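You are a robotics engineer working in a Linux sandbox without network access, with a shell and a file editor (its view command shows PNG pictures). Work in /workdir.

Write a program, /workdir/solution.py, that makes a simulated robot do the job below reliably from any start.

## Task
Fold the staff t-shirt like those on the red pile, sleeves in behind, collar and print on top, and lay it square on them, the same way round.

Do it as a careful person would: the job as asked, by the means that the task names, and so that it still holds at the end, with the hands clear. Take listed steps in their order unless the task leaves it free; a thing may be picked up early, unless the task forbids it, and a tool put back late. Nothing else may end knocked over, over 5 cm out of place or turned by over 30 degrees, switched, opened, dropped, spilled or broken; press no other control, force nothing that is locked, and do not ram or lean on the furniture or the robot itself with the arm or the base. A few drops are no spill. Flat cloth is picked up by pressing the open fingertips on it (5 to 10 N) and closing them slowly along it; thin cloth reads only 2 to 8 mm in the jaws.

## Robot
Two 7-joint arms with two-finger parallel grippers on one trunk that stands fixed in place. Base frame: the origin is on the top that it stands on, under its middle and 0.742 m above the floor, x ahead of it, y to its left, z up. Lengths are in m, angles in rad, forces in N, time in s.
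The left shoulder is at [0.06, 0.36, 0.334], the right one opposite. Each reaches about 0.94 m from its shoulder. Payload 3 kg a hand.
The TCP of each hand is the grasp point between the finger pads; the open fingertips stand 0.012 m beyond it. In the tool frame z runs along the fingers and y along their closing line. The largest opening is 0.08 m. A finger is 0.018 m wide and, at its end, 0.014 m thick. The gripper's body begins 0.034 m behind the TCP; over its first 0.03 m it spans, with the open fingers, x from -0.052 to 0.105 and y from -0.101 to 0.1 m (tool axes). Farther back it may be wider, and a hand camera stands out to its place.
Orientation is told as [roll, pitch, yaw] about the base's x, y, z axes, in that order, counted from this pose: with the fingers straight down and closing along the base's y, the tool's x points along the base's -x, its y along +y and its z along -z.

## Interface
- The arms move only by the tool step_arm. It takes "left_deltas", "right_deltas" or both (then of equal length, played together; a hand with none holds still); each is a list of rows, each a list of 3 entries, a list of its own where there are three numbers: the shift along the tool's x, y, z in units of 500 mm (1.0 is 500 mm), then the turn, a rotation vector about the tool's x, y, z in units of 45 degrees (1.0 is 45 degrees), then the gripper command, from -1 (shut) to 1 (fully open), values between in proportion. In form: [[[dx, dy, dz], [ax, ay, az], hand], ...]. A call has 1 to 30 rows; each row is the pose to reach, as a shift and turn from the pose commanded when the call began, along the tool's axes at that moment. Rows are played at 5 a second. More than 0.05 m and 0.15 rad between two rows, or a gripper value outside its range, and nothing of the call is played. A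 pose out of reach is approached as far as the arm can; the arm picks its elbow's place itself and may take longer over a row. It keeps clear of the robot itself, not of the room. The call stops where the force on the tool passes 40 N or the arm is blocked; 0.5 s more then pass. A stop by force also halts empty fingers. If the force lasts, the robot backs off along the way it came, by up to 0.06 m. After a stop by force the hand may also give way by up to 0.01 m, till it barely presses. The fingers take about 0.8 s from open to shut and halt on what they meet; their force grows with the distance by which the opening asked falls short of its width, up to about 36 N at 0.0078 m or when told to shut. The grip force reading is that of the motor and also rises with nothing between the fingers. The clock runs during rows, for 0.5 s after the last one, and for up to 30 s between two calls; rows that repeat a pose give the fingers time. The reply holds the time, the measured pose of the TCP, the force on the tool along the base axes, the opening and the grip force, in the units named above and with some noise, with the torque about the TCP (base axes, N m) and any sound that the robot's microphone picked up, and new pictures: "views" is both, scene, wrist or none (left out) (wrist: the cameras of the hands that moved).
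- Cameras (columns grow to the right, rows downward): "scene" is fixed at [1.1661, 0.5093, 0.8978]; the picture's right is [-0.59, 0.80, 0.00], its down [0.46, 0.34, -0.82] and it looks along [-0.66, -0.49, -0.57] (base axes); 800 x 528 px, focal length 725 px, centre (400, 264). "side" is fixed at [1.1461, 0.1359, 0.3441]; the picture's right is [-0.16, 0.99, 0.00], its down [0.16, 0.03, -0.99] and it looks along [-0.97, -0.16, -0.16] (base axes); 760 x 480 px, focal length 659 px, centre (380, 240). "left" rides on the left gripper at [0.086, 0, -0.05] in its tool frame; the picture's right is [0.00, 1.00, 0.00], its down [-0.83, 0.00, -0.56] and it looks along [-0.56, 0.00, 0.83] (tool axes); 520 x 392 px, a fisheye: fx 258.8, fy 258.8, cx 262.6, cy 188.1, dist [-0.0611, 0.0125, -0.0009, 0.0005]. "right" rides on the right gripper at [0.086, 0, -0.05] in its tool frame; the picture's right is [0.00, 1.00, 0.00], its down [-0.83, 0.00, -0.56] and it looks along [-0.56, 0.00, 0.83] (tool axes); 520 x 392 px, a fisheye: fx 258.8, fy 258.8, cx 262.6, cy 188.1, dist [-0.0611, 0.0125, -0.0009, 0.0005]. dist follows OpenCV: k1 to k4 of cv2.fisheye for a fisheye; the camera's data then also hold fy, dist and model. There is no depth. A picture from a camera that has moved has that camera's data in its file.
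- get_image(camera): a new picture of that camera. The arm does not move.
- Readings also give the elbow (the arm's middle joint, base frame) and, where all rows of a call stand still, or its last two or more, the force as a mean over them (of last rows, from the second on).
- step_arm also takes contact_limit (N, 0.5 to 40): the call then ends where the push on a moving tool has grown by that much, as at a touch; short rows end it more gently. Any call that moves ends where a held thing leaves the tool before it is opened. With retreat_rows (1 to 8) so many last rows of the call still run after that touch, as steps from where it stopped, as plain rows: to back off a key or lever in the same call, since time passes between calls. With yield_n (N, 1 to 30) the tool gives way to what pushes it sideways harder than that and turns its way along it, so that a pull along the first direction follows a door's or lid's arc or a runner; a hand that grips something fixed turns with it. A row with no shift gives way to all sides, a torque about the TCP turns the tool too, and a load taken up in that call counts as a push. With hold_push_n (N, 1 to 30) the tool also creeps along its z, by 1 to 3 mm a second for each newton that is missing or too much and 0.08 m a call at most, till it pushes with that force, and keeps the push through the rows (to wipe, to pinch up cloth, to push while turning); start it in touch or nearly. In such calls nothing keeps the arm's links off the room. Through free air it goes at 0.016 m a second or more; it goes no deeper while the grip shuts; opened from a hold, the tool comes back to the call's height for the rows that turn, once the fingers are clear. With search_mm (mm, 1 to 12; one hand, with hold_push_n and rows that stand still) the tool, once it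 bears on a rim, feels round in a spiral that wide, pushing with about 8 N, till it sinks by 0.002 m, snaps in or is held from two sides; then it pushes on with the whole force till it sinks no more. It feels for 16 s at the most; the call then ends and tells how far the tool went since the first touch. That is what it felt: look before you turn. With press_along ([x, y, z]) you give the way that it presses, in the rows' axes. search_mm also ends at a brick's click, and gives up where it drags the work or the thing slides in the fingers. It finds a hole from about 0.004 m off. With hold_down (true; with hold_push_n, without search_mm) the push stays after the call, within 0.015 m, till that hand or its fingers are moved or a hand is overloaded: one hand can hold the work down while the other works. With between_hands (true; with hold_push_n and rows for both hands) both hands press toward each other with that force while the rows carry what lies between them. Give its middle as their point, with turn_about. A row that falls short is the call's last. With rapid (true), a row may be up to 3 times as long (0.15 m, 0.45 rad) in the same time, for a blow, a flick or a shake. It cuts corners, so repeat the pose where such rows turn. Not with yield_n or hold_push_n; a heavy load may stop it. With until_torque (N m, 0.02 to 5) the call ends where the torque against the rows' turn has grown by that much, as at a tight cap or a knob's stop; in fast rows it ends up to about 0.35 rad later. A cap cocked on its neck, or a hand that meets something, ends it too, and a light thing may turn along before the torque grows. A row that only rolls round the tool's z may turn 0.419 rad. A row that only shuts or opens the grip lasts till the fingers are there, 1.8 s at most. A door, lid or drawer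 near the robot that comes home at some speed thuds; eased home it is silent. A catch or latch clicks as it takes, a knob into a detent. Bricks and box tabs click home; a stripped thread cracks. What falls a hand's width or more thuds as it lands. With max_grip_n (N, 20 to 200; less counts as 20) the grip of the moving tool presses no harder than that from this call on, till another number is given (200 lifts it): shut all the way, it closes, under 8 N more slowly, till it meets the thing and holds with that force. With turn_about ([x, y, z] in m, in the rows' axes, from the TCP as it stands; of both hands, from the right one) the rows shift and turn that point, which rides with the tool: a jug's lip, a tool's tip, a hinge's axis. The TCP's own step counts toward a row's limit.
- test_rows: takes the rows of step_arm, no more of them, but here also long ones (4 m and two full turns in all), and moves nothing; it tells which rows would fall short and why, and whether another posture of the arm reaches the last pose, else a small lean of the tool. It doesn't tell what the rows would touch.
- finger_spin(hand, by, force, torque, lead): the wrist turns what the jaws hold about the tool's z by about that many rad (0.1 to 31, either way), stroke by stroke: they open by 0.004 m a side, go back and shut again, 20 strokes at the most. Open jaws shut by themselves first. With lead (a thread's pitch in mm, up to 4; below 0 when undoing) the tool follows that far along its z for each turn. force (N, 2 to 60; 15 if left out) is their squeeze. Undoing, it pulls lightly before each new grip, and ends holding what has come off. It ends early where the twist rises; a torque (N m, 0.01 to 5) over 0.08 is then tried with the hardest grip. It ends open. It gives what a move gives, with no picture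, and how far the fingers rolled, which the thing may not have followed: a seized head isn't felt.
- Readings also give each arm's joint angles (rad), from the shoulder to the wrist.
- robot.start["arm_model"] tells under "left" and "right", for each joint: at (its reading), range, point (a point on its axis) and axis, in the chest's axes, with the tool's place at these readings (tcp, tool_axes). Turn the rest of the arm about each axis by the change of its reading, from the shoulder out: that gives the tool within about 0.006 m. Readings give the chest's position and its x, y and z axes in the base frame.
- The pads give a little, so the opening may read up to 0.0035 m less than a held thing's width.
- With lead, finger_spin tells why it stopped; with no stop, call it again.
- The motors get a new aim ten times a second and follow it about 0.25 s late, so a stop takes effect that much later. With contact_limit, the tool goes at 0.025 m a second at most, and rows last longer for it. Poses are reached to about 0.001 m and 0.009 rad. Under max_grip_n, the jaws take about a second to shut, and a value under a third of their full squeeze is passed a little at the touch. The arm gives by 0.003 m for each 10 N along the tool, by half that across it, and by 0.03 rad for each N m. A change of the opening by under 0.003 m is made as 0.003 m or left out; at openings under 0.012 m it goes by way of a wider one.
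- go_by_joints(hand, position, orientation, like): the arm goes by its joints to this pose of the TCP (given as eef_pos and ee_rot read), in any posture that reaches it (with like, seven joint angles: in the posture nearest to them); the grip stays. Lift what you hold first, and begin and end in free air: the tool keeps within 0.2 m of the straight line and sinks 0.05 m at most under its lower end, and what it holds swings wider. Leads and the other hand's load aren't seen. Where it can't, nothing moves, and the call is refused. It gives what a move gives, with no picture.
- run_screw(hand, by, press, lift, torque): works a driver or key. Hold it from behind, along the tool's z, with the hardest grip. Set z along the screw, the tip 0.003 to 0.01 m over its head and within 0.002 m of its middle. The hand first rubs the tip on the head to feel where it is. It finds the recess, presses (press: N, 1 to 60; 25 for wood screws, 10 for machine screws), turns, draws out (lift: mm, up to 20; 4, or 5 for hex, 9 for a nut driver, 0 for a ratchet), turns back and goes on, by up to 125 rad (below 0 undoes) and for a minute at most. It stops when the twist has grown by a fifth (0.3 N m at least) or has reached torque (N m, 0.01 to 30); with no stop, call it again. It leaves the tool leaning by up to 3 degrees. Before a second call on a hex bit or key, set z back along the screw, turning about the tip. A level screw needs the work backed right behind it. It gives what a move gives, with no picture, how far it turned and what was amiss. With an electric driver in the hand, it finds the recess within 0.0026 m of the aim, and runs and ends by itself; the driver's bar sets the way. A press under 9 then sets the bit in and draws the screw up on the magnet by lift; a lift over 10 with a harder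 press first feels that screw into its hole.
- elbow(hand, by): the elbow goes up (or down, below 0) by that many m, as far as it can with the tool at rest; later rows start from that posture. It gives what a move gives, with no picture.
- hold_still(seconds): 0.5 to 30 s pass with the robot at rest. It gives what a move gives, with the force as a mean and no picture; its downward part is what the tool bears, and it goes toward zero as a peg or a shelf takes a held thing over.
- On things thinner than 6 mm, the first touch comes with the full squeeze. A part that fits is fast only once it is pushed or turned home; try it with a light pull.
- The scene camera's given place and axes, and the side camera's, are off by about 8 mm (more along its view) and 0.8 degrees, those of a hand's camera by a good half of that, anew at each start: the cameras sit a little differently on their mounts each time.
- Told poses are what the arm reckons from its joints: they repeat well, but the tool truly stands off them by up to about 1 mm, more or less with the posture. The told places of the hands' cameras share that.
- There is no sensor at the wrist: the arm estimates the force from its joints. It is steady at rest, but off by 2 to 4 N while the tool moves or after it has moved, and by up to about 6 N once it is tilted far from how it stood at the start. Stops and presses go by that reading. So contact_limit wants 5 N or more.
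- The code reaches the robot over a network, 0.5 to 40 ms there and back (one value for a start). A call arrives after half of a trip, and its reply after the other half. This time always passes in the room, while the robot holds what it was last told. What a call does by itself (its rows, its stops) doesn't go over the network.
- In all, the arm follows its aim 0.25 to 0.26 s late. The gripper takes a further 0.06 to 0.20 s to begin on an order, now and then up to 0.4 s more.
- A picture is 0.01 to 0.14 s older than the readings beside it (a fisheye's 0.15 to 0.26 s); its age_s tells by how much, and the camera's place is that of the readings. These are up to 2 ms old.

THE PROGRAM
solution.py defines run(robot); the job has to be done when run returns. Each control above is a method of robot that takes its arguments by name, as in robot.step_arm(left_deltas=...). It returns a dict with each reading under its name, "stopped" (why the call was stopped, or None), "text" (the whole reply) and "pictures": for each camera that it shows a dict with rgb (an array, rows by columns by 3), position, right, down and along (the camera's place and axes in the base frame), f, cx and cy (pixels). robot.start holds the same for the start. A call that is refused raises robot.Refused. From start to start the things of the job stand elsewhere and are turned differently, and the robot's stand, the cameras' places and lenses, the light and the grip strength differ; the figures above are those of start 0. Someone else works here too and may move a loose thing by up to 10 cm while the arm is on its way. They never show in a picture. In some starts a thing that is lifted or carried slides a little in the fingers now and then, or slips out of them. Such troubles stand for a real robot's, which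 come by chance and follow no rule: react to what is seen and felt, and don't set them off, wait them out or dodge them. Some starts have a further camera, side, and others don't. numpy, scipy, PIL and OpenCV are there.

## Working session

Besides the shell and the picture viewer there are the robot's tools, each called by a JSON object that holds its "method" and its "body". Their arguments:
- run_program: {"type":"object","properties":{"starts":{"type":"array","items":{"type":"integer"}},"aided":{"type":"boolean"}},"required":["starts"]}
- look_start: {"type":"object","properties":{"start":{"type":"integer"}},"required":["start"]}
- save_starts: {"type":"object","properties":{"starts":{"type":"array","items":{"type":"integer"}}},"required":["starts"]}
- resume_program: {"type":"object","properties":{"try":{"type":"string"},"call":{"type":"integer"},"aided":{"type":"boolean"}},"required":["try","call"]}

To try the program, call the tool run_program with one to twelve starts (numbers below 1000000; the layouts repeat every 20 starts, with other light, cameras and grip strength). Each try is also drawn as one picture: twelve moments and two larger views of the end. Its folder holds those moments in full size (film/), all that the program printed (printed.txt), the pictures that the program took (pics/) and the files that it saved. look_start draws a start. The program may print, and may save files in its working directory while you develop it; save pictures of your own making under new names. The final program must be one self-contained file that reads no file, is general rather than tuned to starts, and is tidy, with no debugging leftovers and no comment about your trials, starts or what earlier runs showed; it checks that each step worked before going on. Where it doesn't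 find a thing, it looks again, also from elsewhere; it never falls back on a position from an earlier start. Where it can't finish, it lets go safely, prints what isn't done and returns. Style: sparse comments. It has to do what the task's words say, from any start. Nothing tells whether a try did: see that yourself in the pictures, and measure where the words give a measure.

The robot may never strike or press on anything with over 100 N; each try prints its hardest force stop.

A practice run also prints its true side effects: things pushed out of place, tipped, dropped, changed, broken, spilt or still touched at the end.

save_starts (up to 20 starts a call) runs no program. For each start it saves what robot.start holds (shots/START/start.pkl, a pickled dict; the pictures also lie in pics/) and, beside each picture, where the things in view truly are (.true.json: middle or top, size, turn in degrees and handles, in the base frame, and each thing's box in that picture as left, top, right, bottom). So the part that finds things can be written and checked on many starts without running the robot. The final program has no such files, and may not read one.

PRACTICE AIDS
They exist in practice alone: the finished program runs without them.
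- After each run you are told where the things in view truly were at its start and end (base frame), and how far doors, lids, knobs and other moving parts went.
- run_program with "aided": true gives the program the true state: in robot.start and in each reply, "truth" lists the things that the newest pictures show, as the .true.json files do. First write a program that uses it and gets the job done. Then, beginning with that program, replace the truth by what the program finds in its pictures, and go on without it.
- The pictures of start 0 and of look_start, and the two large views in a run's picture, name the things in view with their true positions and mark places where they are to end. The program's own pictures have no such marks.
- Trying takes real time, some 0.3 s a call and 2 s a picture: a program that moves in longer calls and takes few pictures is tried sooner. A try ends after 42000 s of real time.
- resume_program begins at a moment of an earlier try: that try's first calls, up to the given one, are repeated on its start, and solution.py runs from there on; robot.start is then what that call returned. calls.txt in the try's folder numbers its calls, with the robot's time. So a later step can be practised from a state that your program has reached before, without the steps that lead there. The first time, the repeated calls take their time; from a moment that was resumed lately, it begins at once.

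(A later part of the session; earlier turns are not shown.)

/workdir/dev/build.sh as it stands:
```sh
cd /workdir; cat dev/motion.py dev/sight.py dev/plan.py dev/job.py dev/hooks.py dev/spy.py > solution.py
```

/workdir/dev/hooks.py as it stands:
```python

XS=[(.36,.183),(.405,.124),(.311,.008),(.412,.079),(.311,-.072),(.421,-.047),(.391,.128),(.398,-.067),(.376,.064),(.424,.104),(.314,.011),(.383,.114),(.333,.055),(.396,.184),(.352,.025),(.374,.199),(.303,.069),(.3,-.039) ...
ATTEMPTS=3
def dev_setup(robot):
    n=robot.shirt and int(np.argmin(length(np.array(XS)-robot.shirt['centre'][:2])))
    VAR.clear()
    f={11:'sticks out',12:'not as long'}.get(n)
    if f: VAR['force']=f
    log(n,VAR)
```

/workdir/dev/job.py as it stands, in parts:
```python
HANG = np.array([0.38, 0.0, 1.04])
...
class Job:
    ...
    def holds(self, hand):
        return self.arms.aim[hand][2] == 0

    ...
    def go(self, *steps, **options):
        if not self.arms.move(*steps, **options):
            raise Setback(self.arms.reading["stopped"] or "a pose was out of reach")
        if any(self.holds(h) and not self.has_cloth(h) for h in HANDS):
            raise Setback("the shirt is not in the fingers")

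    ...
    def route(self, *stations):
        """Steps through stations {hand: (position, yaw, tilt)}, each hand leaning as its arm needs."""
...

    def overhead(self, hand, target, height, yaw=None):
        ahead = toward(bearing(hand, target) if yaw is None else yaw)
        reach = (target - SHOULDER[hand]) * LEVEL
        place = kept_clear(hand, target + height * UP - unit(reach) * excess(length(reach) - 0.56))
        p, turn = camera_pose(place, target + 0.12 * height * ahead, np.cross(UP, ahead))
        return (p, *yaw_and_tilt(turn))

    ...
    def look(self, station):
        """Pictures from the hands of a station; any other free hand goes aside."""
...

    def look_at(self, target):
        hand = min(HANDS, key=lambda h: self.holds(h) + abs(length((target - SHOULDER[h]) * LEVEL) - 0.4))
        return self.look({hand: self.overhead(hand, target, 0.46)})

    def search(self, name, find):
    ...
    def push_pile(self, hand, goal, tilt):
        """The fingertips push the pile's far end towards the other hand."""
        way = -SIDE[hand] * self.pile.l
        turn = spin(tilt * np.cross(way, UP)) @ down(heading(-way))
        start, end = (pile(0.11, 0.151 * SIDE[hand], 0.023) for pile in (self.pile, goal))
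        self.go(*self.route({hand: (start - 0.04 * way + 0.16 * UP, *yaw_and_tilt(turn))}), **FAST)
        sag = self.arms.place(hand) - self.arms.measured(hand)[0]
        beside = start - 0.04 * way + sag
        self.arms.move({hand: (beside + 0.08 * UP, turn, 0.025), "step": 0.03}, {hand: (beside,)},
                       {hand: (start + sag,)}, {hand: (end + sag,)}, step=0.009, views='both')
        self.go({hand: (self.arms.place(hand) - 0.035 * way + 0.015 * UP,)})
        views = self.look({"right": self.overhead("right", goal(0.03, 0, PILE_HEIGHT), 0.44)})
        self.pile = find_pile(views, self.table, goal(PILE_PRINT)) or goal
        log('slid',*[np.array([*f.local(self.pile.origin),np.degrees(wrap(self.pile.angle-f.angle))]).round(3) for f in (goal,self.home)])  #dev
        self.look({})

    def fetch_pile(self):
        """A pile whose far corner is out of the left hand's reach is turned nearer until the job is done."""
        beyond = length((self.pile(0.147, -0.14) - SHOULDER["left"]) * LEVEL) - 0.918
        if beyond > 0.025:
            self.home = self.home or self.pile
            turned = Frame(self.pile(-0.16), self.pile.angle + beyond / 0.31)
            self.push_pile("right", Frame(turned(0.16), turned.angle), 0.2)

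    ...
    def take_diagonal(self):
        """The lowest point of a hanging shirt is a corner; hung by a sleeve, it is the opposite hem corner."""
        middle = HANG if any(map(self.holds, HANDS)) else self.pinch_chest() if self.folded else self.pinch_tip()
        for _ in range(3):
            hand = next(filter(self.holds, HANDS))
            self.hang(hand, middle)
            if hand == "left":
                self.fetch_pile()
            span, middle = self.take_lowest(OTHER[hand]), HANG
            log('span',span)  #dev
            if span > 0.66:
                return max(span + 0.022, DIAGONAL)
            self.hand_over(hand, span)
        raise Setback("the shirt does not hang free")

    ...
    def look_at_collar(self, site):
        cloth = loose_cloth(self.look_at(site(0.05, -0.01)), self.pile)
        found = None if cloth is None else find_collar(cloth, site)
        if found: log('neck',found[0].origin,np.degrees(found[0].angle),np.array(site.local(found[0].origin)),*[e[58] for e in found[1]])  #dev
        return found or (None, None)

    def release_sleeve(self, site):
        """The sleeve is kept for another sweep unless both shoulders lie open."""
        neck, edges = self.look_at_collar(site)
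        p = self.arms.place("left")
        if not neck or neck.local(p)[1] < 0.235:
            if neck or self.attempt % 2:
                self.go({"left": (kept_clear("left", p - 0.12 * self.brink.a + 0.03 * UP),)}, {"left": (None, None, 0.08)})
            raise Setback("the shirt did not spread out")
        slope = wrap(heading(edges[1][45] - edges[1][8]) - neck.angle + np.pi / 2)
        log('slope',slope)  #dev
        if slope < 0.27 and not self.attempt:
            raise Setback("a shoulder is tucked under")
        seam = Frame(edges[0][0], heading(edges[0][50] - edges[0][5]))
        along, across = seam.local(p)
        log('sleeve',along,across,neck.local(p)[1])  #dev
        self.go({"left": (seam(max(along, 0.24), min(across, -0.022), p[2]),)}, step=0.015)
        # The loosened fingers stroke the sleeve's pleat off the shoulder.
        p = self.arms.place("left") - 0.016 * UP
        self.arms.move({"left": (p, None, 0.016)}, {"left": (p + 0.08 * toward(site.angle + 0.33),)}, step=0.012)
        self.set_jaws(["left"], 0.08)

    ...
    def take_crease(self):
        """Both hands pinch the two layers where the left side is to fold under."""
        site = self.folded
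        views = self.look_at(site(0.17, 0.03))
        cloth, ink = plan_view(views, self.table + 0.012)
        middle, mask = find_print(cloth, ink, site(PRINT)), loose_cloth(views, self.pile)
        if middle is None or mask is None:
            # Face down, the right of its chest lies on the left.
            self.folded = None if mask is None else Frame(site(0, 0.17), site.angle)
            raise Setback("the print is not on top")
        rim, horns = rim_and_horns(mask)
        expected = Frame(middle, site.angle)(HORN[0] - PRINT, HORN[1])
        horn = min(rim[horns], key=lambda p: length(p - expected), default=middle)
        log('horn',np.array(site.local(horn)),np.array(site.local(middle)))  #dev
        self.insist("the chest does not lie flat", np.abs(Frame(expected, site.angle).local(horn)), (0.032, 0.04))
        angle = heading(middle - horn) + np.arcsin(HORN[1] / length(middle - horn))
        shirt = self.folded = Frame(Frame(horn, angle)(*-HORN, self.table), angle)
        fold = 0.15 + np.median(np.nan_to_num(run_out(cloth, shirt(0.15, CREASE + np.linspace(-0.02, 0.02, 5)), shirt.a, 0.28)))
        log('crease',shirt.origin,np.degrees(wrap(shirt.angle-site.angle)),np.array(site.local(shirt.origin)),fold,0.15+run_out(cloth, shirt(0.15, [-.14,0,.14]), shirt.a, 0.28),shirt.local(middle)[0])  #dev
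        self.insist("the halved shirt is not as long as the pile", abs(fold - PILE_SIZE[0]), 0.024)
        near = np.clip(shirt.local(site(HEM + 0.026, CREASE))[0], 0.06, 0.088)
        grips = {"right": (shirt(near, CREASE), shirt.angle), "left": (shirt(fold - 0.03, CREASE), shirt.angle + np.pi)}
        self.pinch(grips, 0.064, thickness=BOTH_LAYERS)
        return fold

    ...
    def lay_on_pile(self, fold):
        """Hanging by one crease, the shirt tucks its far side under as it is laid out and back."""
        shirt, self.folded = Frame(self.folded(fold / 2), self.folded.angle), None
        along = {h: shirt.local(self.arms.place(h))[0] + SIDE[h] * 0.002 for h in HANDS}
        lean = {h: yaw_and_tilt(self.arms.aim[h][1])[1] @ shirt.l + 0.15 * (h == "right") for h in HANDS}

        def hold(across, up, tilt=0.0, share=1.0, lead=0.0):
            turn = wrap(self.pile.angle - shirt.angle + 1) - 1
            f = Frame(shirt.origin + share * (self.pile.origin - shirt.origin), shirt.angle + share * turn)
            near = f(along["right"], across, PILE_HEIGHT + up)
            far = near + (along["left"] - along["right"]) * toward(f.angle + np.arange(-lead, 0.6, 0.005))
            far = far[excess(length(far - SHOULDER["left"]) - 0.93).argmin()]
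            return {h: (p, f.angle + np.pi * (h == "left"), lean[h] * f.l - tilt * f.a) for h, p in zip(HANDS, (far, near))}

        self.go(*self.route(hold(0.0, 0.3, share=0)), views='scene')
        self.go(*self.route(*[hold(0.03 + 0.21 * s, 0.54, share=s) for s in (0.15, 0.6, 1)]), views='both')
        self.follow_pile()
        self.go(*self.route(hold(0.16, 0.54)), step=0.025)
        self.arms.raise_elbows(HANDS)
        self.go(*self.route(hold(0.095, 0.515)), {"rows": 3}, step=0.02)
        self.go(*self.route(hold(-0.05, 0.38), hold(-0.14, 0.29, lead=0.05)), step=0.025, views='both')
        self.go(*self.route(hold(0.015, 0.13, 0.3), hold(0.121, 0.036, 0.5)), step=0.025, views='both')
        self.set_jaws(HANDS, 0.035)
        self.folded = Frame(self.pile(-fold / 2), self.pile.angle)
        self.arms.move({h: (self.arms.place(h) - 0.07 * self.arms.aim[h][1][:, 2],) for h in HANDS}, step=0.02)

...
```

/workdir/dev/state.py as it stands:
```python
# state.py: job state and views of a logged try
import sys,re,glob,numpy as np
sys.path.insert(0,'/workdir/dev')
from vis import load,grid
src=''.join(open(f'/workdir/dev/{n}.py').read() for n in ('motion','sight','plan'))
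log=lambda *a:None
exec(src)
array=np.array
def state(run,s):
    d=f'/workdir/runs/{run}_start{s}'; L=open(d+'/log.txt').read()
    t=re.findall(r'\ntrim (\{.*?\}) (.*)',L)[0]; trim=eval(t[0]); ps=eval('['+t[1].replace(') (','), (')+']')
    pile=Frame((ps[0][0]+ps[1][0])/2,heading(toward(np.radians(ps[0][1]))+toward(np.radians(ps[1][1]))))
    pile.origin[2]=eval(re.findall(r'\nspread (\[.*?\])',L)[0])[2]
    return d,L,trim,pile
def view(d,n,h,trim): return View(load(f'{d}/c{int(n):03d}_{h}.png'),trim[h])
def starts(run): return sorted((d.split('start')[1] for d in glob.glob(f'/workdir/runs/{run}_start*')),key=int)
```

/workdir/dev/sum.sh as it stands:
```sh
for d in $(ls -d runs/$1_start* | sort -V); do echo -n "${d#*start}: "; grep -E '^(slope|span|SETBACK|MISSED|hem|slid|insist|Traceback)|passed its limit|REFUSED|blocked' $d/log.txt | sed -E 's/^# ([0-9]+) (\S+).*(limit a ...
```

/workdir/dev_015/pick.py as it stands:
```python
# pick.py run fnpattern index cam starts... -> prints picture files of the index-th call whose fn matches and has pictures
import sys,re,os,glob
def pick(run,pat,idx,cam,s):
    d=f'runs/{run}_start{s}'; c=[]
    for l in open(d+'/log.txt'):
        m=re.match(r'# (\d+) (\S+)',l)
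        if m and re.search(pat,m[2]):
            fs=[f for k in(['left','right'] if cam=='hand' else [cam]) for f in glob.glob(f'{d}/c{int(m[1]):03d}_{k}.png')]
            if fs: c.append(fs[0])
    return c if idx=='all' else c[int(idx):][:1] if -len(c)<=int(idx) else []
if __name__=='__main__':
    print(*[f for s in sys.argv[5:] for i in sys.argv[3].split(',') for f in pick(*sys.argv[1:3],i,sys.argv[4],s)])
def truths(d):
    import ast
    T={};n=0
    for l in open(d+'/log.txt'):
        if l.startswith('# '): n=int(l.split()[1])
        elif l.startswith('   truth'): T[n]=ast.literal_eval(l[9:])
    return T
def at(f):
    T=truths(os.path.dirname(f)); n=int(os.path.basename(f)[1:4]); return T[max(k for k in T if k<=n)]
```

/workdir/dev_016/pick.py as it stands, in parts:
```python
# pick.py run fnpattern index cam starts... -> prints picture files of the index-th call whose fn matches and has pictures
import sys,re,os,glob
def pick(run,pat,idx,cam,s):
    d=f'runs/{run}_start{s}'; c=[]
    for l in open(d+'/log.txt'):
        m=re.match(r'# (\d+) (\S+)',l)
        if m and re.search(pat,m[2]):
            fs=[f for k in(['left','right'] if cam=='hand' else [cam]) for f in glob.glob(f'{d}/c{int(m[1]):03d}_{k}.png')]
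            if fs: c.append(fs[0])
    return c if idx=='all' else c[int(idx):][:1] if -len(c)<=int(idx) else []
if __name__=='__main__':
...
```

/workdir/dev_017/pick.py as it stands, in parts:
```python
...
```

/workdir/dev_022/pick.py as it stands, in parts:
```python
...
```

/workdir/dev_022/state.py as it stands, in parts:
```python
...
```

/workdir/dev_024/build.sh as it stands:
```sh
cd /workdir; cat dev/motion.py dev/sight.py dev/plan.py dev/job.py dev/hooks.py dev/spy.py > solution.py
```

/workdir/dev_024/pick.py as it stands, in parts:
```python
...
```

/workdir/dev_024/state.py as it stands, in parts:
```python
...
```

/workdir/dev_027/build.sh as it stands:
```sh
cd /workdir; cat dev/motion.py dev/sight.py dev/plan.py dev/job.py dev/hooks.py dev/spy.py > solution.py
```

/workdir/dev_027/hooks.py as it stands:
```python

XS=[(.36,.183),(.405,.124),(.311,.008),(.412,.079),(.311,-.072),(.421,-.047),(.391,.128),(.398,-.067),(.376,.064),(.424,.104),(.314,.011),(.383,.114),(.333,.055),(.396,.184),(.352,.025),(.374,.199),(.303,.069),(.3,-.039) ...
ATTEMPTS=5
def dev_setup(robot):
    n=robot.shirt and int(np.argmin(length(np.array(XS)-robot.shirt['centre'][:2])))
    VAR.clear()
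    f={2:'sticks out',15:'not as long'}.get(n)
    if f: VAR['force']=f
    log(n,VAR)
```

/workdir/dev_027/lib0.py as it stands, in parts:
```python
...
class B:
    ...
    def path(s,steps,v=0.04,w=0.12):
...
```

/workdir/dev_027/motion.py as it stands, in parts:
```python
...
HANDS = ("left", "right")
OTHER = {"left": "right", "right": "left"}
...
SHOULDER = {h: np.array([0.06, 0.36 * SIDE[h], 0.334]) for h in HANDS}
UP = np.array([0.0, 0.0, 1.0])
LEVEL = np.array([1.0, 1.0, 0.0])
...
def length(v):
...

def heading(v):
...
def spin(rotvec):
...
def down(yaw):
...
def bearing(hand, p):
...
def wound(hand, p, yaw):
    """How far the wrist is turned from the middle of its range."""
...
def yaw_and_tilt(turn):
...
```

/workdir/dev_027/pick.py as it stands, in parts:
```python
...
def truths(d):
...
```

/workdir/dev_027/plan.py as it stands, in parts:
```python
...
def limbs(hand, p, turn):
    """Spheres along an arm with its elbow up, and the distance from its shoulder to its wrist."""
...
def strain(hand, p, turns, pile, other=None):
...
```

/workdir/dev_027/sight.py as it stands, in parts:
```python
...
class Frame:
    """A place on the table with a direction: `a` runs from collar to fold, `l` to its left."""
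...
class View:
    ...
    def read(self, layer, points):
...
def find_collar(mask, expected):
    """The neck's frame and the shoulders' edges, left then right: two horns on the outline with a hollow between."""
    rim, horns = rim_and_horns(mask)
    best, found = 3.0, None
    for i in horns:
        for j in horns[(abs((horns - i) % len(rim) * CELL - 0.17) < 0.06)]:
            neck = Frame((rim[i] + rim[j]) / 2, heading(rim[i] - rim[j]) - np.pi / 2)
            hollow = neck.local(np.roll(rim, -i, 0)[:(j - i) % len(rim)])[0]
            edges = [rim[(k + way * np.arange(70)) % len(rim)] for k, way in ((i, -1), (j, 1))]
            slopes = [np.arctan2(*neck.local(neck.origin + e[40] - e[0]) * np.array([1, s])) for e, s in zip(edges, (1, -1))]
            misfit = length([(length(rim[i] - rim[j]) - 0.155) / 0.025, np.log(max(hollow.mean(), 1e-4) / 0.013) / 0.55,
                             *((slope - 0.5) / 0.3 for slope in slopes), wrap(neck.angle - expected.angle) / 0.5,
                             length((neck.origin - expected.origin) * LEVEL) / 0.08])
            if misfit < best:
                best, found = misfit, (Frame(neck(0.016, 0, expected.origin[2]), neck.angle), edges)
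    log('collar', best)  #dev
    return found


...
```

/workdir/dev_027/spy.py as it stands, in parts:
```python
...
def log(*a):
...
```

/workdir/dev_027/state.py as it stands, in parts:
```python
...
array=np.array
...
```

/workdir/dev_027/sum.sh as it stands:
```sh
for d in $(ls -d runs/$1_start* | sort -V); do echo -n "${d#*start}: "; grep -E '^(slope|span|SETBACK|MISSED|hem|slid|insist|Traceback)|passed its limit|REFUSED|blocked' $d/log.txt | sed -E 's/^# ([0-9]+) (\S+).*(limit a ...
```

View /workdir/v/a.jpg

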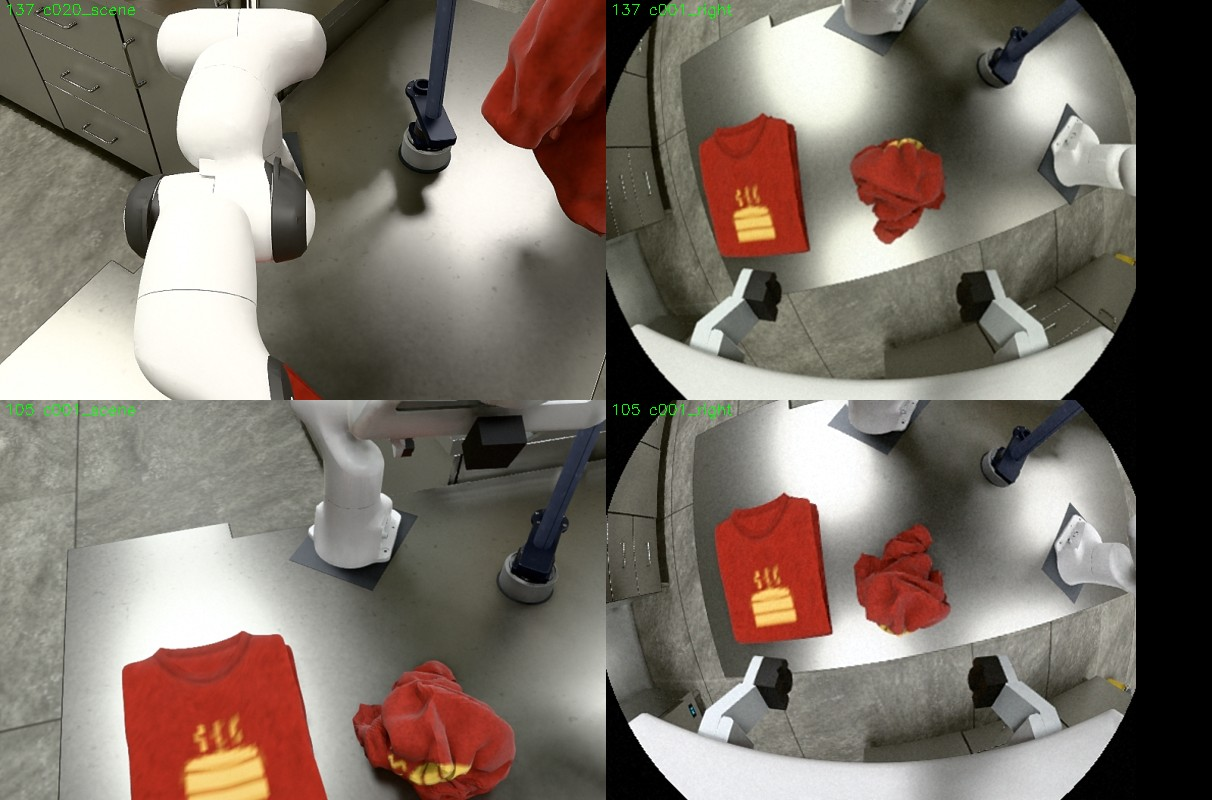

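```bash
cd /workdir && cat > /tmp/h.py <<'E'
import sys,re,glob,numpy as np; sys.path.insert(0,'dev')
from pick import truths
for run in ('022','024','027','028'):
  out=[]
  for d in sorted(glob.glob(f'runs/{run}_start*')):
    L=open(d+'/log.txt').read(); T=truths(d)
    m=re.findall(r'# (\d+) take_lowest/photo',L)
    ns=[int(n) for n in m[:3] if int(n) in T]
    if not ns: continue
    t=T[ns[-1]]; c=np.array(t['own_corners']); f=lambda p:'%d'%np.degrees(np.arctan2(p[1]-0,p[0]-.38))
    out.append(d.split('start')[1]+':'+f(c[3])+'/'+f(t['neck'])+'/'+f(c[1]))
  print(run,*out)
E
python3 /tmp/h.py; cp -r dev dev_028
```

```text
022 20:-175/39/-164 21:-152/52/-135 24:-100/104/-93 26:-76/122/-95 27:156/21/-151 29:-157/50/-93 30:-84/95/-42 31:159/3/152 34:-10/170/-15 35:-9/114/-11 38:-157/46/-90 39:159/36/-160
024 41:-126/61/-87 42:-32/109/-21 43:-145/50/-107 44:-140/70/-128 45:-69/84/-23 48:160/30/109 49:-142/67/-101 52:-110/92/-77 53:-100/101/-22 56:-92/97/-68 57:-159/69/143 59:-160/49/-145
027 117:-177/54/-144 61:-160/56/-98 62:172/39/-161 63:9/160/-9 65:-128/63/-99 67:158/41/-135 68:166/34/-158 69:180/55/-141 70:-115/66/-17 75:-1/-158/2 77:163/36/-110 78:-166/42/-124
028 100:146/36/-165 104:-128/76/-103 105:180/44/-165 106:-44/164/-9 107:-167/62/-146 110:178/45/-143 111:-175/16/-177 112:-25/115/-6 118:-150/58/-124 125:-125/72/-99 97:-174/41/-149
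```

```bash
cd /workdir && python3 - <<'E'
import re
p='dev/job.py'; s=open(p).read()
def rep(a,b):
    global s
    assert s.count(a)==1,(a,s.count(a)); s=s.replace(a,b)
rep('''    def overhead(self, hand, target, height, yaw=None):''','''    def overhead(self, hand, target, height, yaw=None, beyond=0.12):''')
rep('target + 0.12 * height * ahead','target + beyond * height * ahead')
rep('''    def look_at(self, target):
        hand = min(HANDS, key=lambda h: self.holds(h) + abs(length((target - SHOULDER[h]) * LEVEL) - 0.4))
        return self.look({hand: self.overhead(hand, target, 0.46)})
''','''    def look_at(self, target, way=None):
        hand = min(HANDS, key=lambda h: self.holds(h) + abs(length((target - SHOULDER[h]) * LEVEL) - 0.4))
        yaw = None if way is None else np.clip(way, *bearing(hand, target) + np.array([-0.6, 0.6]))
        return self.look({hand: self.overhead(hand, target, 0.48, yaw, 0.22)})
''')
rep('self.look_at(site(0.05, -0.01))','self.look_at(site(0.03, -0.01), site.angle)')
rep('self.look_at(site(0.17, 0.03))','self.look_at(site(0.18, 0.07))')
rep('''        turn = spin(tilt * np.cross(way, UP)) @ down(heading(-way))
        start, end''','''        turn = spin(-tilt * self.pile.a) @ down(heading(self.pile.l))
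        start, end''')
rep('Frame(turned(0.16), turned.angle), 0.2)','Frame(turned(0.16), turned.angle), 0.12)')
rep('''            if span > 0.66:
                return''','''            if span > 0.66:
                # Drawn forward first, the diagonal lets the loose sleeve swing clear under it.
                self.go(*self.route({OTHER[hand]: (HANG + (0.3, 0, -0.62), *yaw_and_tilt(self.arms.aim[OTHER[hand]][1]))}), views='scene')
                return''')
rep('''        if slope < 0.27 and not self.attempt:''','''        if slope > 0.72 or slope < 0.27 and not self.attempt:''')
rep('lead=0.05','lead=0.09')
open(p,'w').write(s)
p='dev/sight.py'; s=open(p).read()
rep('best, found = 3.0, None','best, found = 2.5, None')
rep('* LEVEL) / 0.08])','* LEVEL) / 0.06])')
open(p,'w').write(s)
E
for r in 022 024 027 028; do for d in runs/${r}_start*; do echo -n "${d#*start}: "; grep -E '^(collar|neck)' $d/log.txt | head -4 | sed -E 's/neck \[[^]]*\] \S+ (\[[^]]*\]).*/\1/; s/collar//' | tr '\n' ' '; echo; done; done | paste - - | column -t -s$'\t'
```

```text
bash: column: command not found
```

```bash
cd /workdir && for r in 024 027 028; do for d in runs/${r}_start*; do echo -n "${d#*start}: "; grep -E '^(collar|neck)' $d/log.txt | head -4 | sed -E 's/neck \[[^]]*\] \S+ (\[[^]]*\]).*/\1/; s/collar//; s/(\.[0-9]{2})[0-9]+/\1/g; s/0\././g' | tr '\n' ' '; echo; done; done | paste - - ; cat dev/t_collar.py
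```

```text
41:  .50 [-.01, -.01]  1.04 [-.03, -.01] 	42:  .73 [-.03, -.00]  .72 [-.03, -.01] 
43:  .24 [.01, -.00]  .60 [-.02, -.00] 	44:  .92 [-.05, -.01]  .99 [-.05, -.01] 
45:  .63 [-.03, -.00]  .88 [-.04, -.00] 	48:  .70 [-.03, -.01]  1.54 [-.02, -.00] 
49:  .58 [-.02, -.00]  .85 [-.02, -.00] 	52:  .69 [-.03, -.00]  .86 [-.05, -.00] 
53:  .64 [-.01, -.01]  .73 [-.03, -.01] 	56:  .74 [-.03, -.01]  .85 [-.04, -.02] 
57:  .77 [-.04, -.00]  .82 [-.04, -.00] 	59:  1.72 [-.01, .01]  .79 [-.02, -.00] 
117:  .87 [-.04, -.01]  .82 [-.03, -.00] 	61:  .85 [-.00, -.01]  .51 [-.00, -.00] 
62:  .67 [-.03, -.01]  .60 [-.02, .00] 	63:  .57 [-.01, -.01]  .41 [-.01, .00] 
65:  .75 [-.03, -.00]  .71 [-.02, .02] 	67:  .71 [-.03, -.01]  .69 [-.03, .00] 
68:  .65 [-.02, -.01]  .48 [-.01, .00] 	69:  .65 [-.01, .00]  .58 [-.00, .02] 
70:  .63 [-.03, -.01]  .54 [-.02, -.00] 	75:  .70 [-.03, -.01]  .62 [-.03, -.00] 
77:  .91 [-.04, -.01]  .87 [-.03, -.00] 	78:  .58 [-.02, -.00]  .56 [.00, .01] 
100:  .59 [-.02, -.01]  .51 [-.02, -.00] 	104:  .80 [-.04, -.01]  .80 [-.04, -.01] 
105:  .64 [-.02, -.01]  .50 [-.01, .01] 	106:  2.81 [.14, -.01] 
107:  .63 [-.02, -.00]  .61 [-.01, .01] 	110:  .59 [-.02, .00]  .57 [-.02, .01] 
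111:  .78 [-.03, .00]  .70 [-.03, .01] 	112:  .59 [-.02, -.01]  .51 [-.01, .00] 
118:  .68 [-.03, -.00]  .69 [-.03, -.00] 	125:  .56 [-.02, -.00]  .48 [-.01, .00] 
137: 	97:  .82 [-.03, -.02]  .59 [-.02, -.01] 
# t_collar.py run [starts]: rectified post-spread view with what find_collar makes of it
import sys,re,glob; sys.path.insert(0,'dev')
from ortho import *; from pick import *
log=lambda *a:print(*a,end=' ')
exec(''.join(open(f'dev/{n}.py').read() for n in('motion','sight','plan')))
o=pickle.load(open('dev/layouts.pkl','rb'));ims=[]; run=sys.argv[1]
for s in sys.argv[2:] or sorted((d.split('start')[1] for d in glob.glob(f'runs/{run}_start*')),key=int):
    d=f'runs/{run}_start{s}/'; L=open(d+'log.txt').read(); pile=Frame(*o[int(s)%20][:2])
    for m in re.finditer(r'\nspread (\[.*?\]) (\S+)',L):
        R=Frame(eval(m[1]),np.radians(float(m[2]))); F=Frame(R(0.013,0.005),R.angle-.29)
        n=re.search(r'# (\d+) look/photo.*\[\'',L[m.end():])
        if not n: continue
        c=[f for f in glob.glob(d+f'c{int(n[1]):03d}_*.png') if 'scene' not in f]; f=min(c,key=lambda f:length(load(f)['position'][:2]-F.origin[:2]))
        print('\n',s,end=' '); mask=loose_cloth([View(load(f))],pile); neck,edges=find_collar(mask,F,0.08)
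        im=ortho(f,F(.08),F.angle,F.origin[2]+.005,half=(.22,.36),res=.0015); px=lambda p:(int(240+F.local(p)[1]/.0015),int((.14+F.local(p)[0])/.0015))
        t=at(f); cv2.circle(im,px(np.array(t['neck'])),3,(255,255,0),-1); print('true',np.round(F.local(np.array(t['neck'])),3),end=' ')
        if neck:
            cv2.line(im,px(neck()),px(neck(.1)),(0,255,0)); print('err',np.round(neck.local(np.array(t['neck'])),3),round(np.degrees(wrap(neck.angle-F.angle))),end='')
            for e in edges:
                for i in (0,50,66): cv2.circle(im,px(e[i]),2,(0,255,255),-1)
        cv2.putText(im,s,(5,20),0,.7,(0,255,0),2); ims.append(im)
cv2.imwrite('v/a.jpg',grid(ims,4)[...,::-1],[1,94])
```

```bash
cd /workdir && sed -i "s/f={11:'sticks out',12:'not as long'}.get(n)/f={}.get(n)/" dev/hooks.py && sh dev/build.sh && (python3 dev/fake.py 5 1; FAR=1 python3 dev/fake.py 17) 2>&1 | cut -c1-220; grep -E "push_pile|Trace|Error" /tmp/fk/log.txt | cut -c1-150
```

```text
5 204 95 12.0
1 187 87 10.3
17 233 104 14.9
# 24 fetch_pile/push_pile t 33.7 r[0.826, -0.446, 0.175] w0.08   
# 25 fetch_pile/push_pile t 40.2 r[0.751, -0.309, 0.015] w0.025   
# 26 fetch_pile/push_pile t 41.3 r[0.739, -0.285, 0.015] w0.025 ['right']  
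# 27 fetch_pile/push_pile t 42.0 r[0.762, -0.312, 0.03] w0.025   
# 29 push_pile/look t 47.6 r[0.36, -0.69, 0.36] w0.08   
# 126 put_pile_back/push_pile t 215.9 l[0.424, -0.154, 0.175] w0.08   
# 127 put_pile_back/push_pile t 222.4 l[0.577, -0.183, 0.015] w0.025   
# 128 put_pile_back/push_pile t 223.5 l[0.603, -0.186, 0.015] w0.025 ['left']  
# 129 put_pile_back/push_pile t 224.2 l[0.571, -0.173, 0.03] w0.025   
# 133 push_pile/look t 233.5 l[0.36, 0.69, 0.36] w0.08 r[0.36, -0.69, 0.36] w0.08   
```

```bash
cd /workdir && cat > /tmp/h.py <<'E'
import sys; sys.path.insert(0,'dev')
from state import *
L=open('runs/028_start137/log.txt').read(); print(re.findall(r'\ntrim.*',L)[0][-120:])
P=Frame([.6,-.36,0],np.radians(41))
for z,t in((.102,spin(.2*P.a)@down(heading(-P.l))),(.02,spin(-.12*P.a)@down(heading(P.l)))):
    p=np.array([.835,-.44,z]); print(limbs('right',p,t)[1],strain('right',p,t,P), wound('right',p,heading(P.l)))
E
python3 /tmp/h.py
```

```text
5])} (array([ 0.6269, -0.369 , -0.005 ]), np.float64(41.1), 0) (array([ 0.6267, -0.3689, -0.005 ]), np.float64(41.0), 0)
0.7228012835142804 0.08120513405712171 1.6042428097746395
0.6834450365386545 0.003445036538654467 1.6042428097746395
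```

{"method": "run_program", "body": {"starts": [137,106,125,107,110,111,133,134,136,139,123,138], "aided": true}}

```text
start 137: the program ran to its end; ended at 269 s after 106 calls; force stops 0; side effects: none; picture: runs/029_start137/film.png
truly, at the start (base frame, m): staff t-shirt middle [0.408, -0.066, 0.037], its own corners (two of the hem, then the upper outer ends) [[0.485, -0.121, -0.002], [0.388, -0.074, -0.005], [0.551, -0.023, 0.005], [0.422, -0.157, -0.005]], the middle of its top edge [0.346, 0.03, -0.002], 12% lying open; folded staff t-shirt middle [0.623, -0.375, 0.023], turned 131.0 degrees; folded staff t-shirt middle [0.623, -0.367, 0.004], turned 129.0 degrees
truly, at the end (base frame, m): staff t-shirt middle [0.61, -0.379, 0.045], its own corners (two of the hem, then the upper outer ends) [[0.517, -0.436, 0.044], [0.494, -0.401, 0.035], [0.594, -0.416, 0.055], [0.552, -0.386, 0.044]], the middle of its top edge [0.474, -0.505, 0.035], 30% lying open

start 106: the program ran to its end; ended at 217 s after 91 calls; force stops 0; side effects: none; picture: runs/029_start106/film.png
truly, at the start (base frame, m): staff t-shirt middle [0.391, 0.128, 0.041], its own corners (two of the hem, then the upper outer ends) [[0.359, 0.217, 0.002], [0.413, 0.122, -0.001], [0.249, 0.173, 0.009], [0.431, 0.21, -0.001]], the middle of its top edge [0.389, 0.014, 0.002], 12% lying open; folded staff t-shirt middle [0.381, -0.168, 0.027], turned 103.0 degrees; folded staff t-shirt middle [0.385, -0.161, 0.008], turned 100.0 degrees
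truly, at the end (base frame, m): staff t-shirt middle [0.388, -0.166, 0.048], its own corners (two of the hem, then the upper outer ends) [[0.264, -0.199, 0.043], [0.258, -0.145, 0.04], [0.337, -0.221, 0.057], [0.31, -0.127, 0.038]], the middle of its top edge [0.211, -0.193, 0.039], 29% lying open; folded staff t-shirt middle [0.381, -0.167, 0.027], turned 103.0 degrees; folded staff t-shirt middle [0.385, -0.161, 0.008], turned 100.0 degrees

start 125: the program ran to its end; ended at 263 s after 101 calls; force stops 0; side effects: none; picture: runs/029_start125/film.png
truly, at the start (base frame, m): staff t-shirt middle [0.421, -0.047, 0.034], its own corners (two of the hem, then the upper outer ends) [[0.351, 0.016, -0.005], [0.443, -0.042, -0.008], [0.274, -0.074, 0.002], [0.418, 0.045, -0.008]], the middle of its top edge [0.472, -0.149, -0.005], 12% lying open; folded staff t-shirt middle [0.56, -0.357, 0.02], turned 132.0 degrees; folded staff t-shirt middle [0.56, -0.349, 0.0], turned 130.0 degrees
truly, at the end (base frame, m): staff t-shirt middle [0.552, -0.355, 0.042], its own corners (two of the hem, then the upper outer ends) [[0.451, -0.423, 0.041], [0.417, -0.382, 0.034], [0.531, -0.407, 0.05], [0.498, -0.387, 0.031]], the middle of its top edge [0.43, -0.479, 0.031], 28% lying open

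start 107: the program ran to its end; ended at 277 s after 105 calls; force stops 0; side effects: none; picture: runs/029_start107/film.png
truly, at the start (base frame, m): staff t-shirt middle [0.398, -0.067, 0.043], its own corners (two of the hem, then the upper outer ends) [[0.471, -0.126, 0.004], [0.377, -0.073, 0.001], [0.543, -0.032, 0.011], [0.406, -0.158, 0.0]], the middle of its top edge [0.341, 0.033, 0.004], 12% lying open; folded staff t-shirt middle [0.58, -0.358, 0.029], turned 154.0 degrees; folded staff t-shirt middle [0.577, -0.35, 0.009], turned 152.0 degrees
truly, at the end (base frame, m): staff t-shirt middle [0.579, -0.351, 0.049], its own corners (two of the hem, then the upper outer ends) [[0.522, -0.463, 0.045], [0.472, -0.421, 0.043], [0.602, -0.413, 0.051], [0.5, -0.412, 0.04]], the middle of its top edge [0.494, -0.511, 0.04], 30% lying open

start 110: the program ran to its end; ended at 258 s after 101 calls; force stops 0; side effects: none; picture: runs/029_start110/film.png
truly, at the start (base frame, m): staff t-shirt middle [0.314, 0.011, 0.042], its own corners (two of the hem, then the upper outer ends) [[0.237, 0.065, 0.003], [0.335, 0.018, 0.0], [0.172, -0.034, 0.01], [0.3, 0.101, 0.0]], the middle of its top edge [0.377, -0.085, 0.003], 12% lying open; folded staff t-shirt middle [0.54, -0.328, 0.028], turned 136.0 degrees; folded staff t-shirt middle [0.539, -0.32, 0.008], turned 134.0 degrees
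truly, at the end (base frame, m): staff t-shirt middle [0.541, -0.323, 0.049], its own corners (two of the hem, then the upper outer ends) [[0.453, -0.392, 0.051], [0.43, -0.356, 0.044], [0.525, -0.385, 0.058], [0.484, -0.339, 0.039]], the middle of its top edge [0.425, -0.468, 0.04], 30% lying open

start 111: the program ran to its end; ended at 224 s after 89 calls; force stops 0; side effects: none; picture: runs/029_start111/film.png
truly, at the start (base frame, m): staff t-shirt middle [0.383, 0.114, 0.039], its own corners (two of the hem, then the upper outer ends) [[0.414, 0.025, 0.0], [0.362, 0.12, -0.003], [0.525, 0.066, 0.007], [0.341, 0.033, -0.004]], the middle of its top edge [0.389, 0.229, 0.0], 12% lying open; folded staff t-shirt middle [0.383, -0.163, 0.025], turned 105.0 degrees; folded staff t-shirt middle [0.387, -0.156, 0.005], turned 102.0 degrees
truly, at the end (base frame, m): staff t-shirt middle [0.391, -0.159, 0.045], its own corners (two of the hem, then the upper outer ends) [[0.276, -0.192, 0.037], [0.275, -0.141, 0.039], [0.342, -0.198, 0.049], [0.302, -0.122, 0.036]], the middle of its top edge [0.214, -0.2, 0.036], 29% lying open; folded staff t-shirt middle [0.383, -0.163, 0.025], turned 105.0 degrees; folded staff t-shirt middle [0.387, -0.155, 0.005], turned 102.0 degrees

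start 133: the program ran to its end; ended at 229 s after 94 calls; force stops 0; side effects: none; picture: runs/029_start133/film.png
truly, at the start (base frame, m): staff t-shirt middle [0.396, 0.184, 0.036], its own corners (two of the hem, then the upper outer ends) [[0.373, 0.276, -0.003], [0.416, 0.176, -0.006], [0.259, 0.245, 0.004], [0.445, 0.261, -0.006]], the middle of its top edge [0.38, 0.071, -0.003], 12% lying open; folded staff t-shirt middle [0.359, -0.103, 0.022], turned 98.0 degrees; folded staff t-shirt middle [0.363, -0.097, 0.003], turned 95.0 degrees
truly, at the end (base frame, m): staff t-shirt middle [0.366, -0.105, 0.042], its own corners (two of the hem, then the upper outer ends) [[0.247, -0.144, 0.035], [0.251, -0.09, 0.043], [0.315, -0.153, 0.044], [0.298, -0.056, 0.033]], the middle of its top edge [0.186, -0.121, 0.034], 29% lying open; folded staff t-shirt middle [0.359, -0.103, 0.022], turned 98.0 degrees; folded staff t-shirt middle [0.363, -0.097, 0.003], turned 95.0 degrees

start 134: the program ran to its end; ended at 212 s after 89 calls; force stops 1, the hardest at 51 N; side effects: none; picture: runs/029_start134/film.png
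truly, at the start (base frame, m): staff t-shirt middle [0.352, 0.025, 0.04], its own corners (two of the hem, then the upper outer ends) [[0.282, 0.088, 0.001], [0.373, 0.03, -0.002], [0.205, -0.002, 0.008], [0.349, 0.116, -0.003]], the middle of its top edge [0.403, -0.078, 0.001], 12% lying open; folded staff t-shirt middle [0.531, -0.281, 0.025], turned 147.0 degrees; folded staff t-shirt middle [0.53, -0.273, 0.006], turned 144.0 degrees
truly, at the end (base frame, m): staff t-shirt middle [0.538, -0.266, 0.047], its own corners (two of the hem, then the upper outer ends) [[0.479, -0.361, 0.038], [0.442, -0.337, 0.043], [0.547, -0.345, 0.045], [0.455, -0.306, 0.036]], the middle of its top edge [0.433, -0.42, 0.037], 30% lying open; folded staff t-shirt middle [0.531, -0.281, 0.025], turned 147.0 degrees; folded staff t-shirt middle [0.53, -0.273, 0.006], turned 144.0 degrees

start 136: the program ran to its end; ended at 236 s after 91 calls; force stops 0; side effects: none; picture: runs/029_start136/film.png
truly, at the start (base frame, m): staff t-shirt middle [0.303, 0.069, 0.04], its own corners (two of the hem, then the upper outer ends) [[0.219, 0.112, 0.001], [0.322, 0.079, -0.002], [0.167, 0.006, 0.008], [0.277, 0.157, -0.002]], the middle of its top edge [0.378, -0.017, 0.001], 12% lying open; folded staff t-shirt middle [0.558, -0.231, 0.026], turned 157.0 degrees; folded staff t-shirt middle [0.555, -0.224, 0.006], turned 154.0 degrees
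truly, at the end (base frame, m): staff t-shirt middle [0.561, -0.22, 0.047], its own corners (two of the hem, then the upper outer ends) [[0.518, -0.341, 0.038], [0.466, -0.298, 0.044], [0.588, -0.286, 0.046], [0.493, -0.267, 0.037]], the middle of its top edge [0.493, -0.388, 0.037], 29% lying open; folded staff t-shirt middle [0.558, -0.231, 0.026], turned 157.0 degrees; folded staff t-shirt middle [0.555, -0.223, 0.006], turned 154.0 degrees

start 139: the program ran to its end; ended at 220 s after 90 calls; force stops 0; side effects: none; picture: runs/029_start139/film.png
truly, at the start (base frame, m): staff t-shirt middle [0.495, 0.132, 0.035], its own corners (two of the hem, then the upper outer ends) [[0.491, 0.227, -0.004], [0.514, 0.121, -0.007], [0.373, 0.218, 0.003], [0.558, 0.199, -0.008]], the middle of its top edge [0.458, 0.024, -0.004], 12% lying open; folded staff t-shirt middle [0.357, -0.151, 0.02], turned 90.0 degrees; folded staff t-shirt middle [0.362, -0.145, 0.001], turned 88.0 degrees
truly, at the end (base frame, m): staff t-shirt middle [0.373, -0.149, 0.042], its own corners (two of the hem, then the upper outer ends) [[0.264, -0.148, 0.034], [0.246, -0.111, 0.043], [0.296, -0.188, 0.046], [0.321, -0.082, 0.031]], the middle of its top edge [0.187, -0.145, 0.032], 29% lying open; folded staff t-shirt middle [0.357, -0.151, 0.021], turned 90.0 degrees; folded staff t-shirt middle [0.362, -0.145, 0.001], turned 88.0 degrees

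start 123: the program ran to its end; ended at 210 s after 90 calls; force stops 0; side effects: none; picture: runs/029_start123/film.png
truly, at the start (base frame, m): staff t-shirt middle [0.412, 0.079, 0.036], its own corners (two of the hem, then the upper outer ends) [[0.389, 0.171, -0.003], [0.433, 0.072, -0.006], [0.275, 0.138, 0.004], [0.46, 0.157, -0.007]], the middle of its top edge [0.398, -0.034, -0.003], 12% lying open; folded staff t-shirt middle [0.36, -0.266, 0.021], turned 89.0 degrees; folded staff t-shirt middle [0.365, -0.26, 0.002], turned 86.0 degrees
truly, at the end (base frame, m): staff t-shirt middle [0.369, -0.267, 0.043], its own corners (two of the hem, then the upper outer ends) [[0.253, -0.27, 0.039], [0.249, -0.219, 0.035], [0.303, -0.288, 0.049], [0.297, -0.219, 0.032]], the middle of its top edge [0.187, -0.254, 0.033], 30% lying open; folded staff t-shirt middle [0.36, -0.266, 0.022], turned 89.0 degrees; folded staff t-shirt middle [0.365, -0.26, 0.002], turned 86.0 degrees

start 138: the program ran to its end; ended at 252 s after 99 calls; force stops 0; side effects: none; picture: runs/029_start138/film.png
truly, at the start (base frame, m): staff t-shirt middle [0.444, 0.007, 0.038], its own corners (two of the hem, then the upper outer ends) [[0.387, 0.083, -0.001], [0.466, 0.008, -0.004], [0.294, 0.009, 0.006], [0.459, 0.097, -0.005]], the middle of its top edge [0.474, -0.103, -0.001], 12% lying open; folded staff t-shirt middle [0.515, -0.31, 0.024], turned 128.0 degrees; folded staff t-shirt middle [0.516, -0.301, 0.004], turned 126.0 degrees
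truly, at the end (base frame, m): staff t-shirt middle [0.532, -0.293, 0.045], its own corners (two of the hem, then the upper outer ends) [[0.458, -0.355, 0.038], [0.415, -0.333, 0.039], [0.505, -0.386, 0.044], [0.446, -0.293, 0.035]], the middle of its top edge [0.386, -0.409, 0.039], 30% lying open
```

```bash
cd /workdir; sh dev/sum.sh 029; python3 dev/end.py 029 | grep -v H0; python3 dev/fin.py 029 end
```

```text
106: span .6973;slope .4104;hem [.058, .231];[.0, .0];[.0012, .0033];.008;[.0074, .0124];[.012, .016, .0005, .0255];
107: slid [.001, .005, -.19] [-.001, .024, 6.901];span .6931;slope .4241;hem [.065, .263];[.0, .0];[.0078, .0126];.002;!!51 go_by_joints REFUSED;[.0055, .011];[.012, .012, .0055, .0165];slid [-.007, .003, -1.377] [-.007, .003, -1.377];
110: slid [.001, .006, -.916] [-.002, .028, 7.012];span .7012;slope .444;hem [.044, .199];[.0, .0];[.0091, .0015];.002;[.013, .0073];[.018, .015, .0005, .0165];slid [-.012, .002, -1.128] [-.012, .002, -1.128];
111: span .7067;slope .4375;hem [.067, .249];[.0, .0];[.0121, .0064];.015;[.0163, .0144];[.017, .007, -.0075, .0185];
123: span .7012;slope .4247;hem [.052, .234];[.0, .0];[.0009, .0023];.002;[.0028, .0044];[.013, .015, .0075, .0245];
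125: slid [.006, .012, -1.725] [-.004, .058, 14.411];span .6982;slope .4441;hem [.057, .216];[.0, .0];[.0022, .006];.004;[.0084, .0028];[.023, .007, -.0015, .0135];slid [-.017, .006, -1.418] [-.017, .006, -1.418];
133: span .685;slope .4119;hem [.058, .212];[.0, .0];[.0063, .0021];.01;[.0134, .0129];[.006, .018, -.0045, .0135];
134: span .6917;slope .4186;!!35 pinch/set_jaws limit at 51 N;hem [.041, .222];[.0, .0];[.0099, .0019];.012;[.0048, .0065];[.015, .019, .0155, .0255];
136: span .7086;slope .4355;hem [.048, .246];[.0, .0];[.004, .014];.002;[.0059, .0047];[.012, .014, .0035, .0165];
137: slid [.011, .02, -4.196] [-.017, .097, 23.23];span .7066;slope .4409;hem [.06, .2];[.0, .0];[.0076, .0067];.005;[.012, .0032];[.022, .009, -.0065, .0185];slid [-.028, .002, -5.351] [-.028, .002, -5.351];
138: slid [.002, .005, -.992] [.0, .022, 5.21];span .6862;slope .4407;hem [.093, .236];[.021, .0];[.0002, .0008];.013;[.0033, .0007];[.011, .008, .0275, .0165];slid [.009, .0, 2.581] [.009, .0, 2.581];
139: span .7107;slope .4228;hem [.066, .242];[.0, .0];[.0056, .0146];.005;[.0062, .0083];[.012, .009, .0105, .0235];
106 (-17.4,-13.1,0.8) ( 15.4,-13.6,2.4) ( 17.6, 12.5,1.8) (-15.5, 14.2,1.8) N (-17.1,  1.3,0.2) C (  0.7, -0.1,1.1) top 3.6
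107 (-15.1, 13.7,1.3) (-16.5,-14.8,0.7) ( 17.7,-11.9,1.9) ( 17.7, 13.6,2.2) N (-16.9,  0.8,0.1) C (  1.2,  0.3,1.0) top 3.5
110 (-16.0, 13.4,1.4) (-17.6,-12.2,0.3) ( 16.1,-13.4,2.2) ( 17.6, 12.5,3.4) N (-17.1, -1.9,0.2) C (  1.2,  0.2,1.1) top 4.3
111 (-15.6, 14.8,1.6) (-17.5,-13.8,0.3) ( 17.1,-13.3,1.5) ( 16.9, 13.3,3.0) N (-17.3,  0.8,0.1) C (  0.9,  0.2,1.0) top 3.8
123 (-16.4,-14.7,0.1) ( 16.5,-12.9,2.1) ( 16.9, 13.2,2.4) (-15.8, 14.9,0.9) N (-17.3,  0.9,0.1) C (  0.9, -0.1,1.1) top 3.9
125 (-14.5, 14.6,0.8) (-14.3,-12.6,0.8) ( 17.4,-10.0,1.9) ( 17.1, 12.7,3.3) N (-16.2, -0.9,0.1) C (  0.9,  0.8,1.2) top 4.3
133 (-17.1,-13.7,1.2) ( 15.9,-14.5,1.8) ( 17.6, 12.4,2.4) (-15.9, 14.0,0.9) N (-17.4,  0.6,0.2) C (  0.7, -0.3,1.0) top 3.7
134 (-14.7, 15.1,0.6) (-15.9,-15.1,0.3) ( 18.2, -9.9,3.4) ( 18.0, 13.4,0.8) N (-17.0,  0.6,0.2) C (  1.6,  0.2,1.2) top 3.9
136 (-15.3, 14.6,0.5) (-16.0,-13.8,-0.0) ( 14.9,-11.4,2.1) ( 17.4, 12.7,2.6) N (-17.0, -0.2,0.1) C (  1.1,  0.2,1.1) top 3.9
137 (-15.6, 13.2,0.8) (-17.7,-11.9,1.0) ( 15.2,-13.4,2.2) ( 16.5, 13.9,0.4) N (-17.5, -1.2,0.2) C (  0.9,  0.7,1.2) top 3.7
138 (-15.9, 13.6,0.5) (-15.1,-14.0,0.0) ( 20.2,-10.2,2.6) ( 18.1, 13.2,1.9) N (-16.1,  0.1,0.5) C (  2.5,  0.4,1.1) top 4.4
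139 (-15.2, 14.9,0.7) (-16.6,-12.5,0.8) ( 17.5,-13.3,1.3) ( 18.1, 12.6,1.9) N (-17.0,  0.6,0.1) C (  1.6,  0.2,1.1) top 3.4
```

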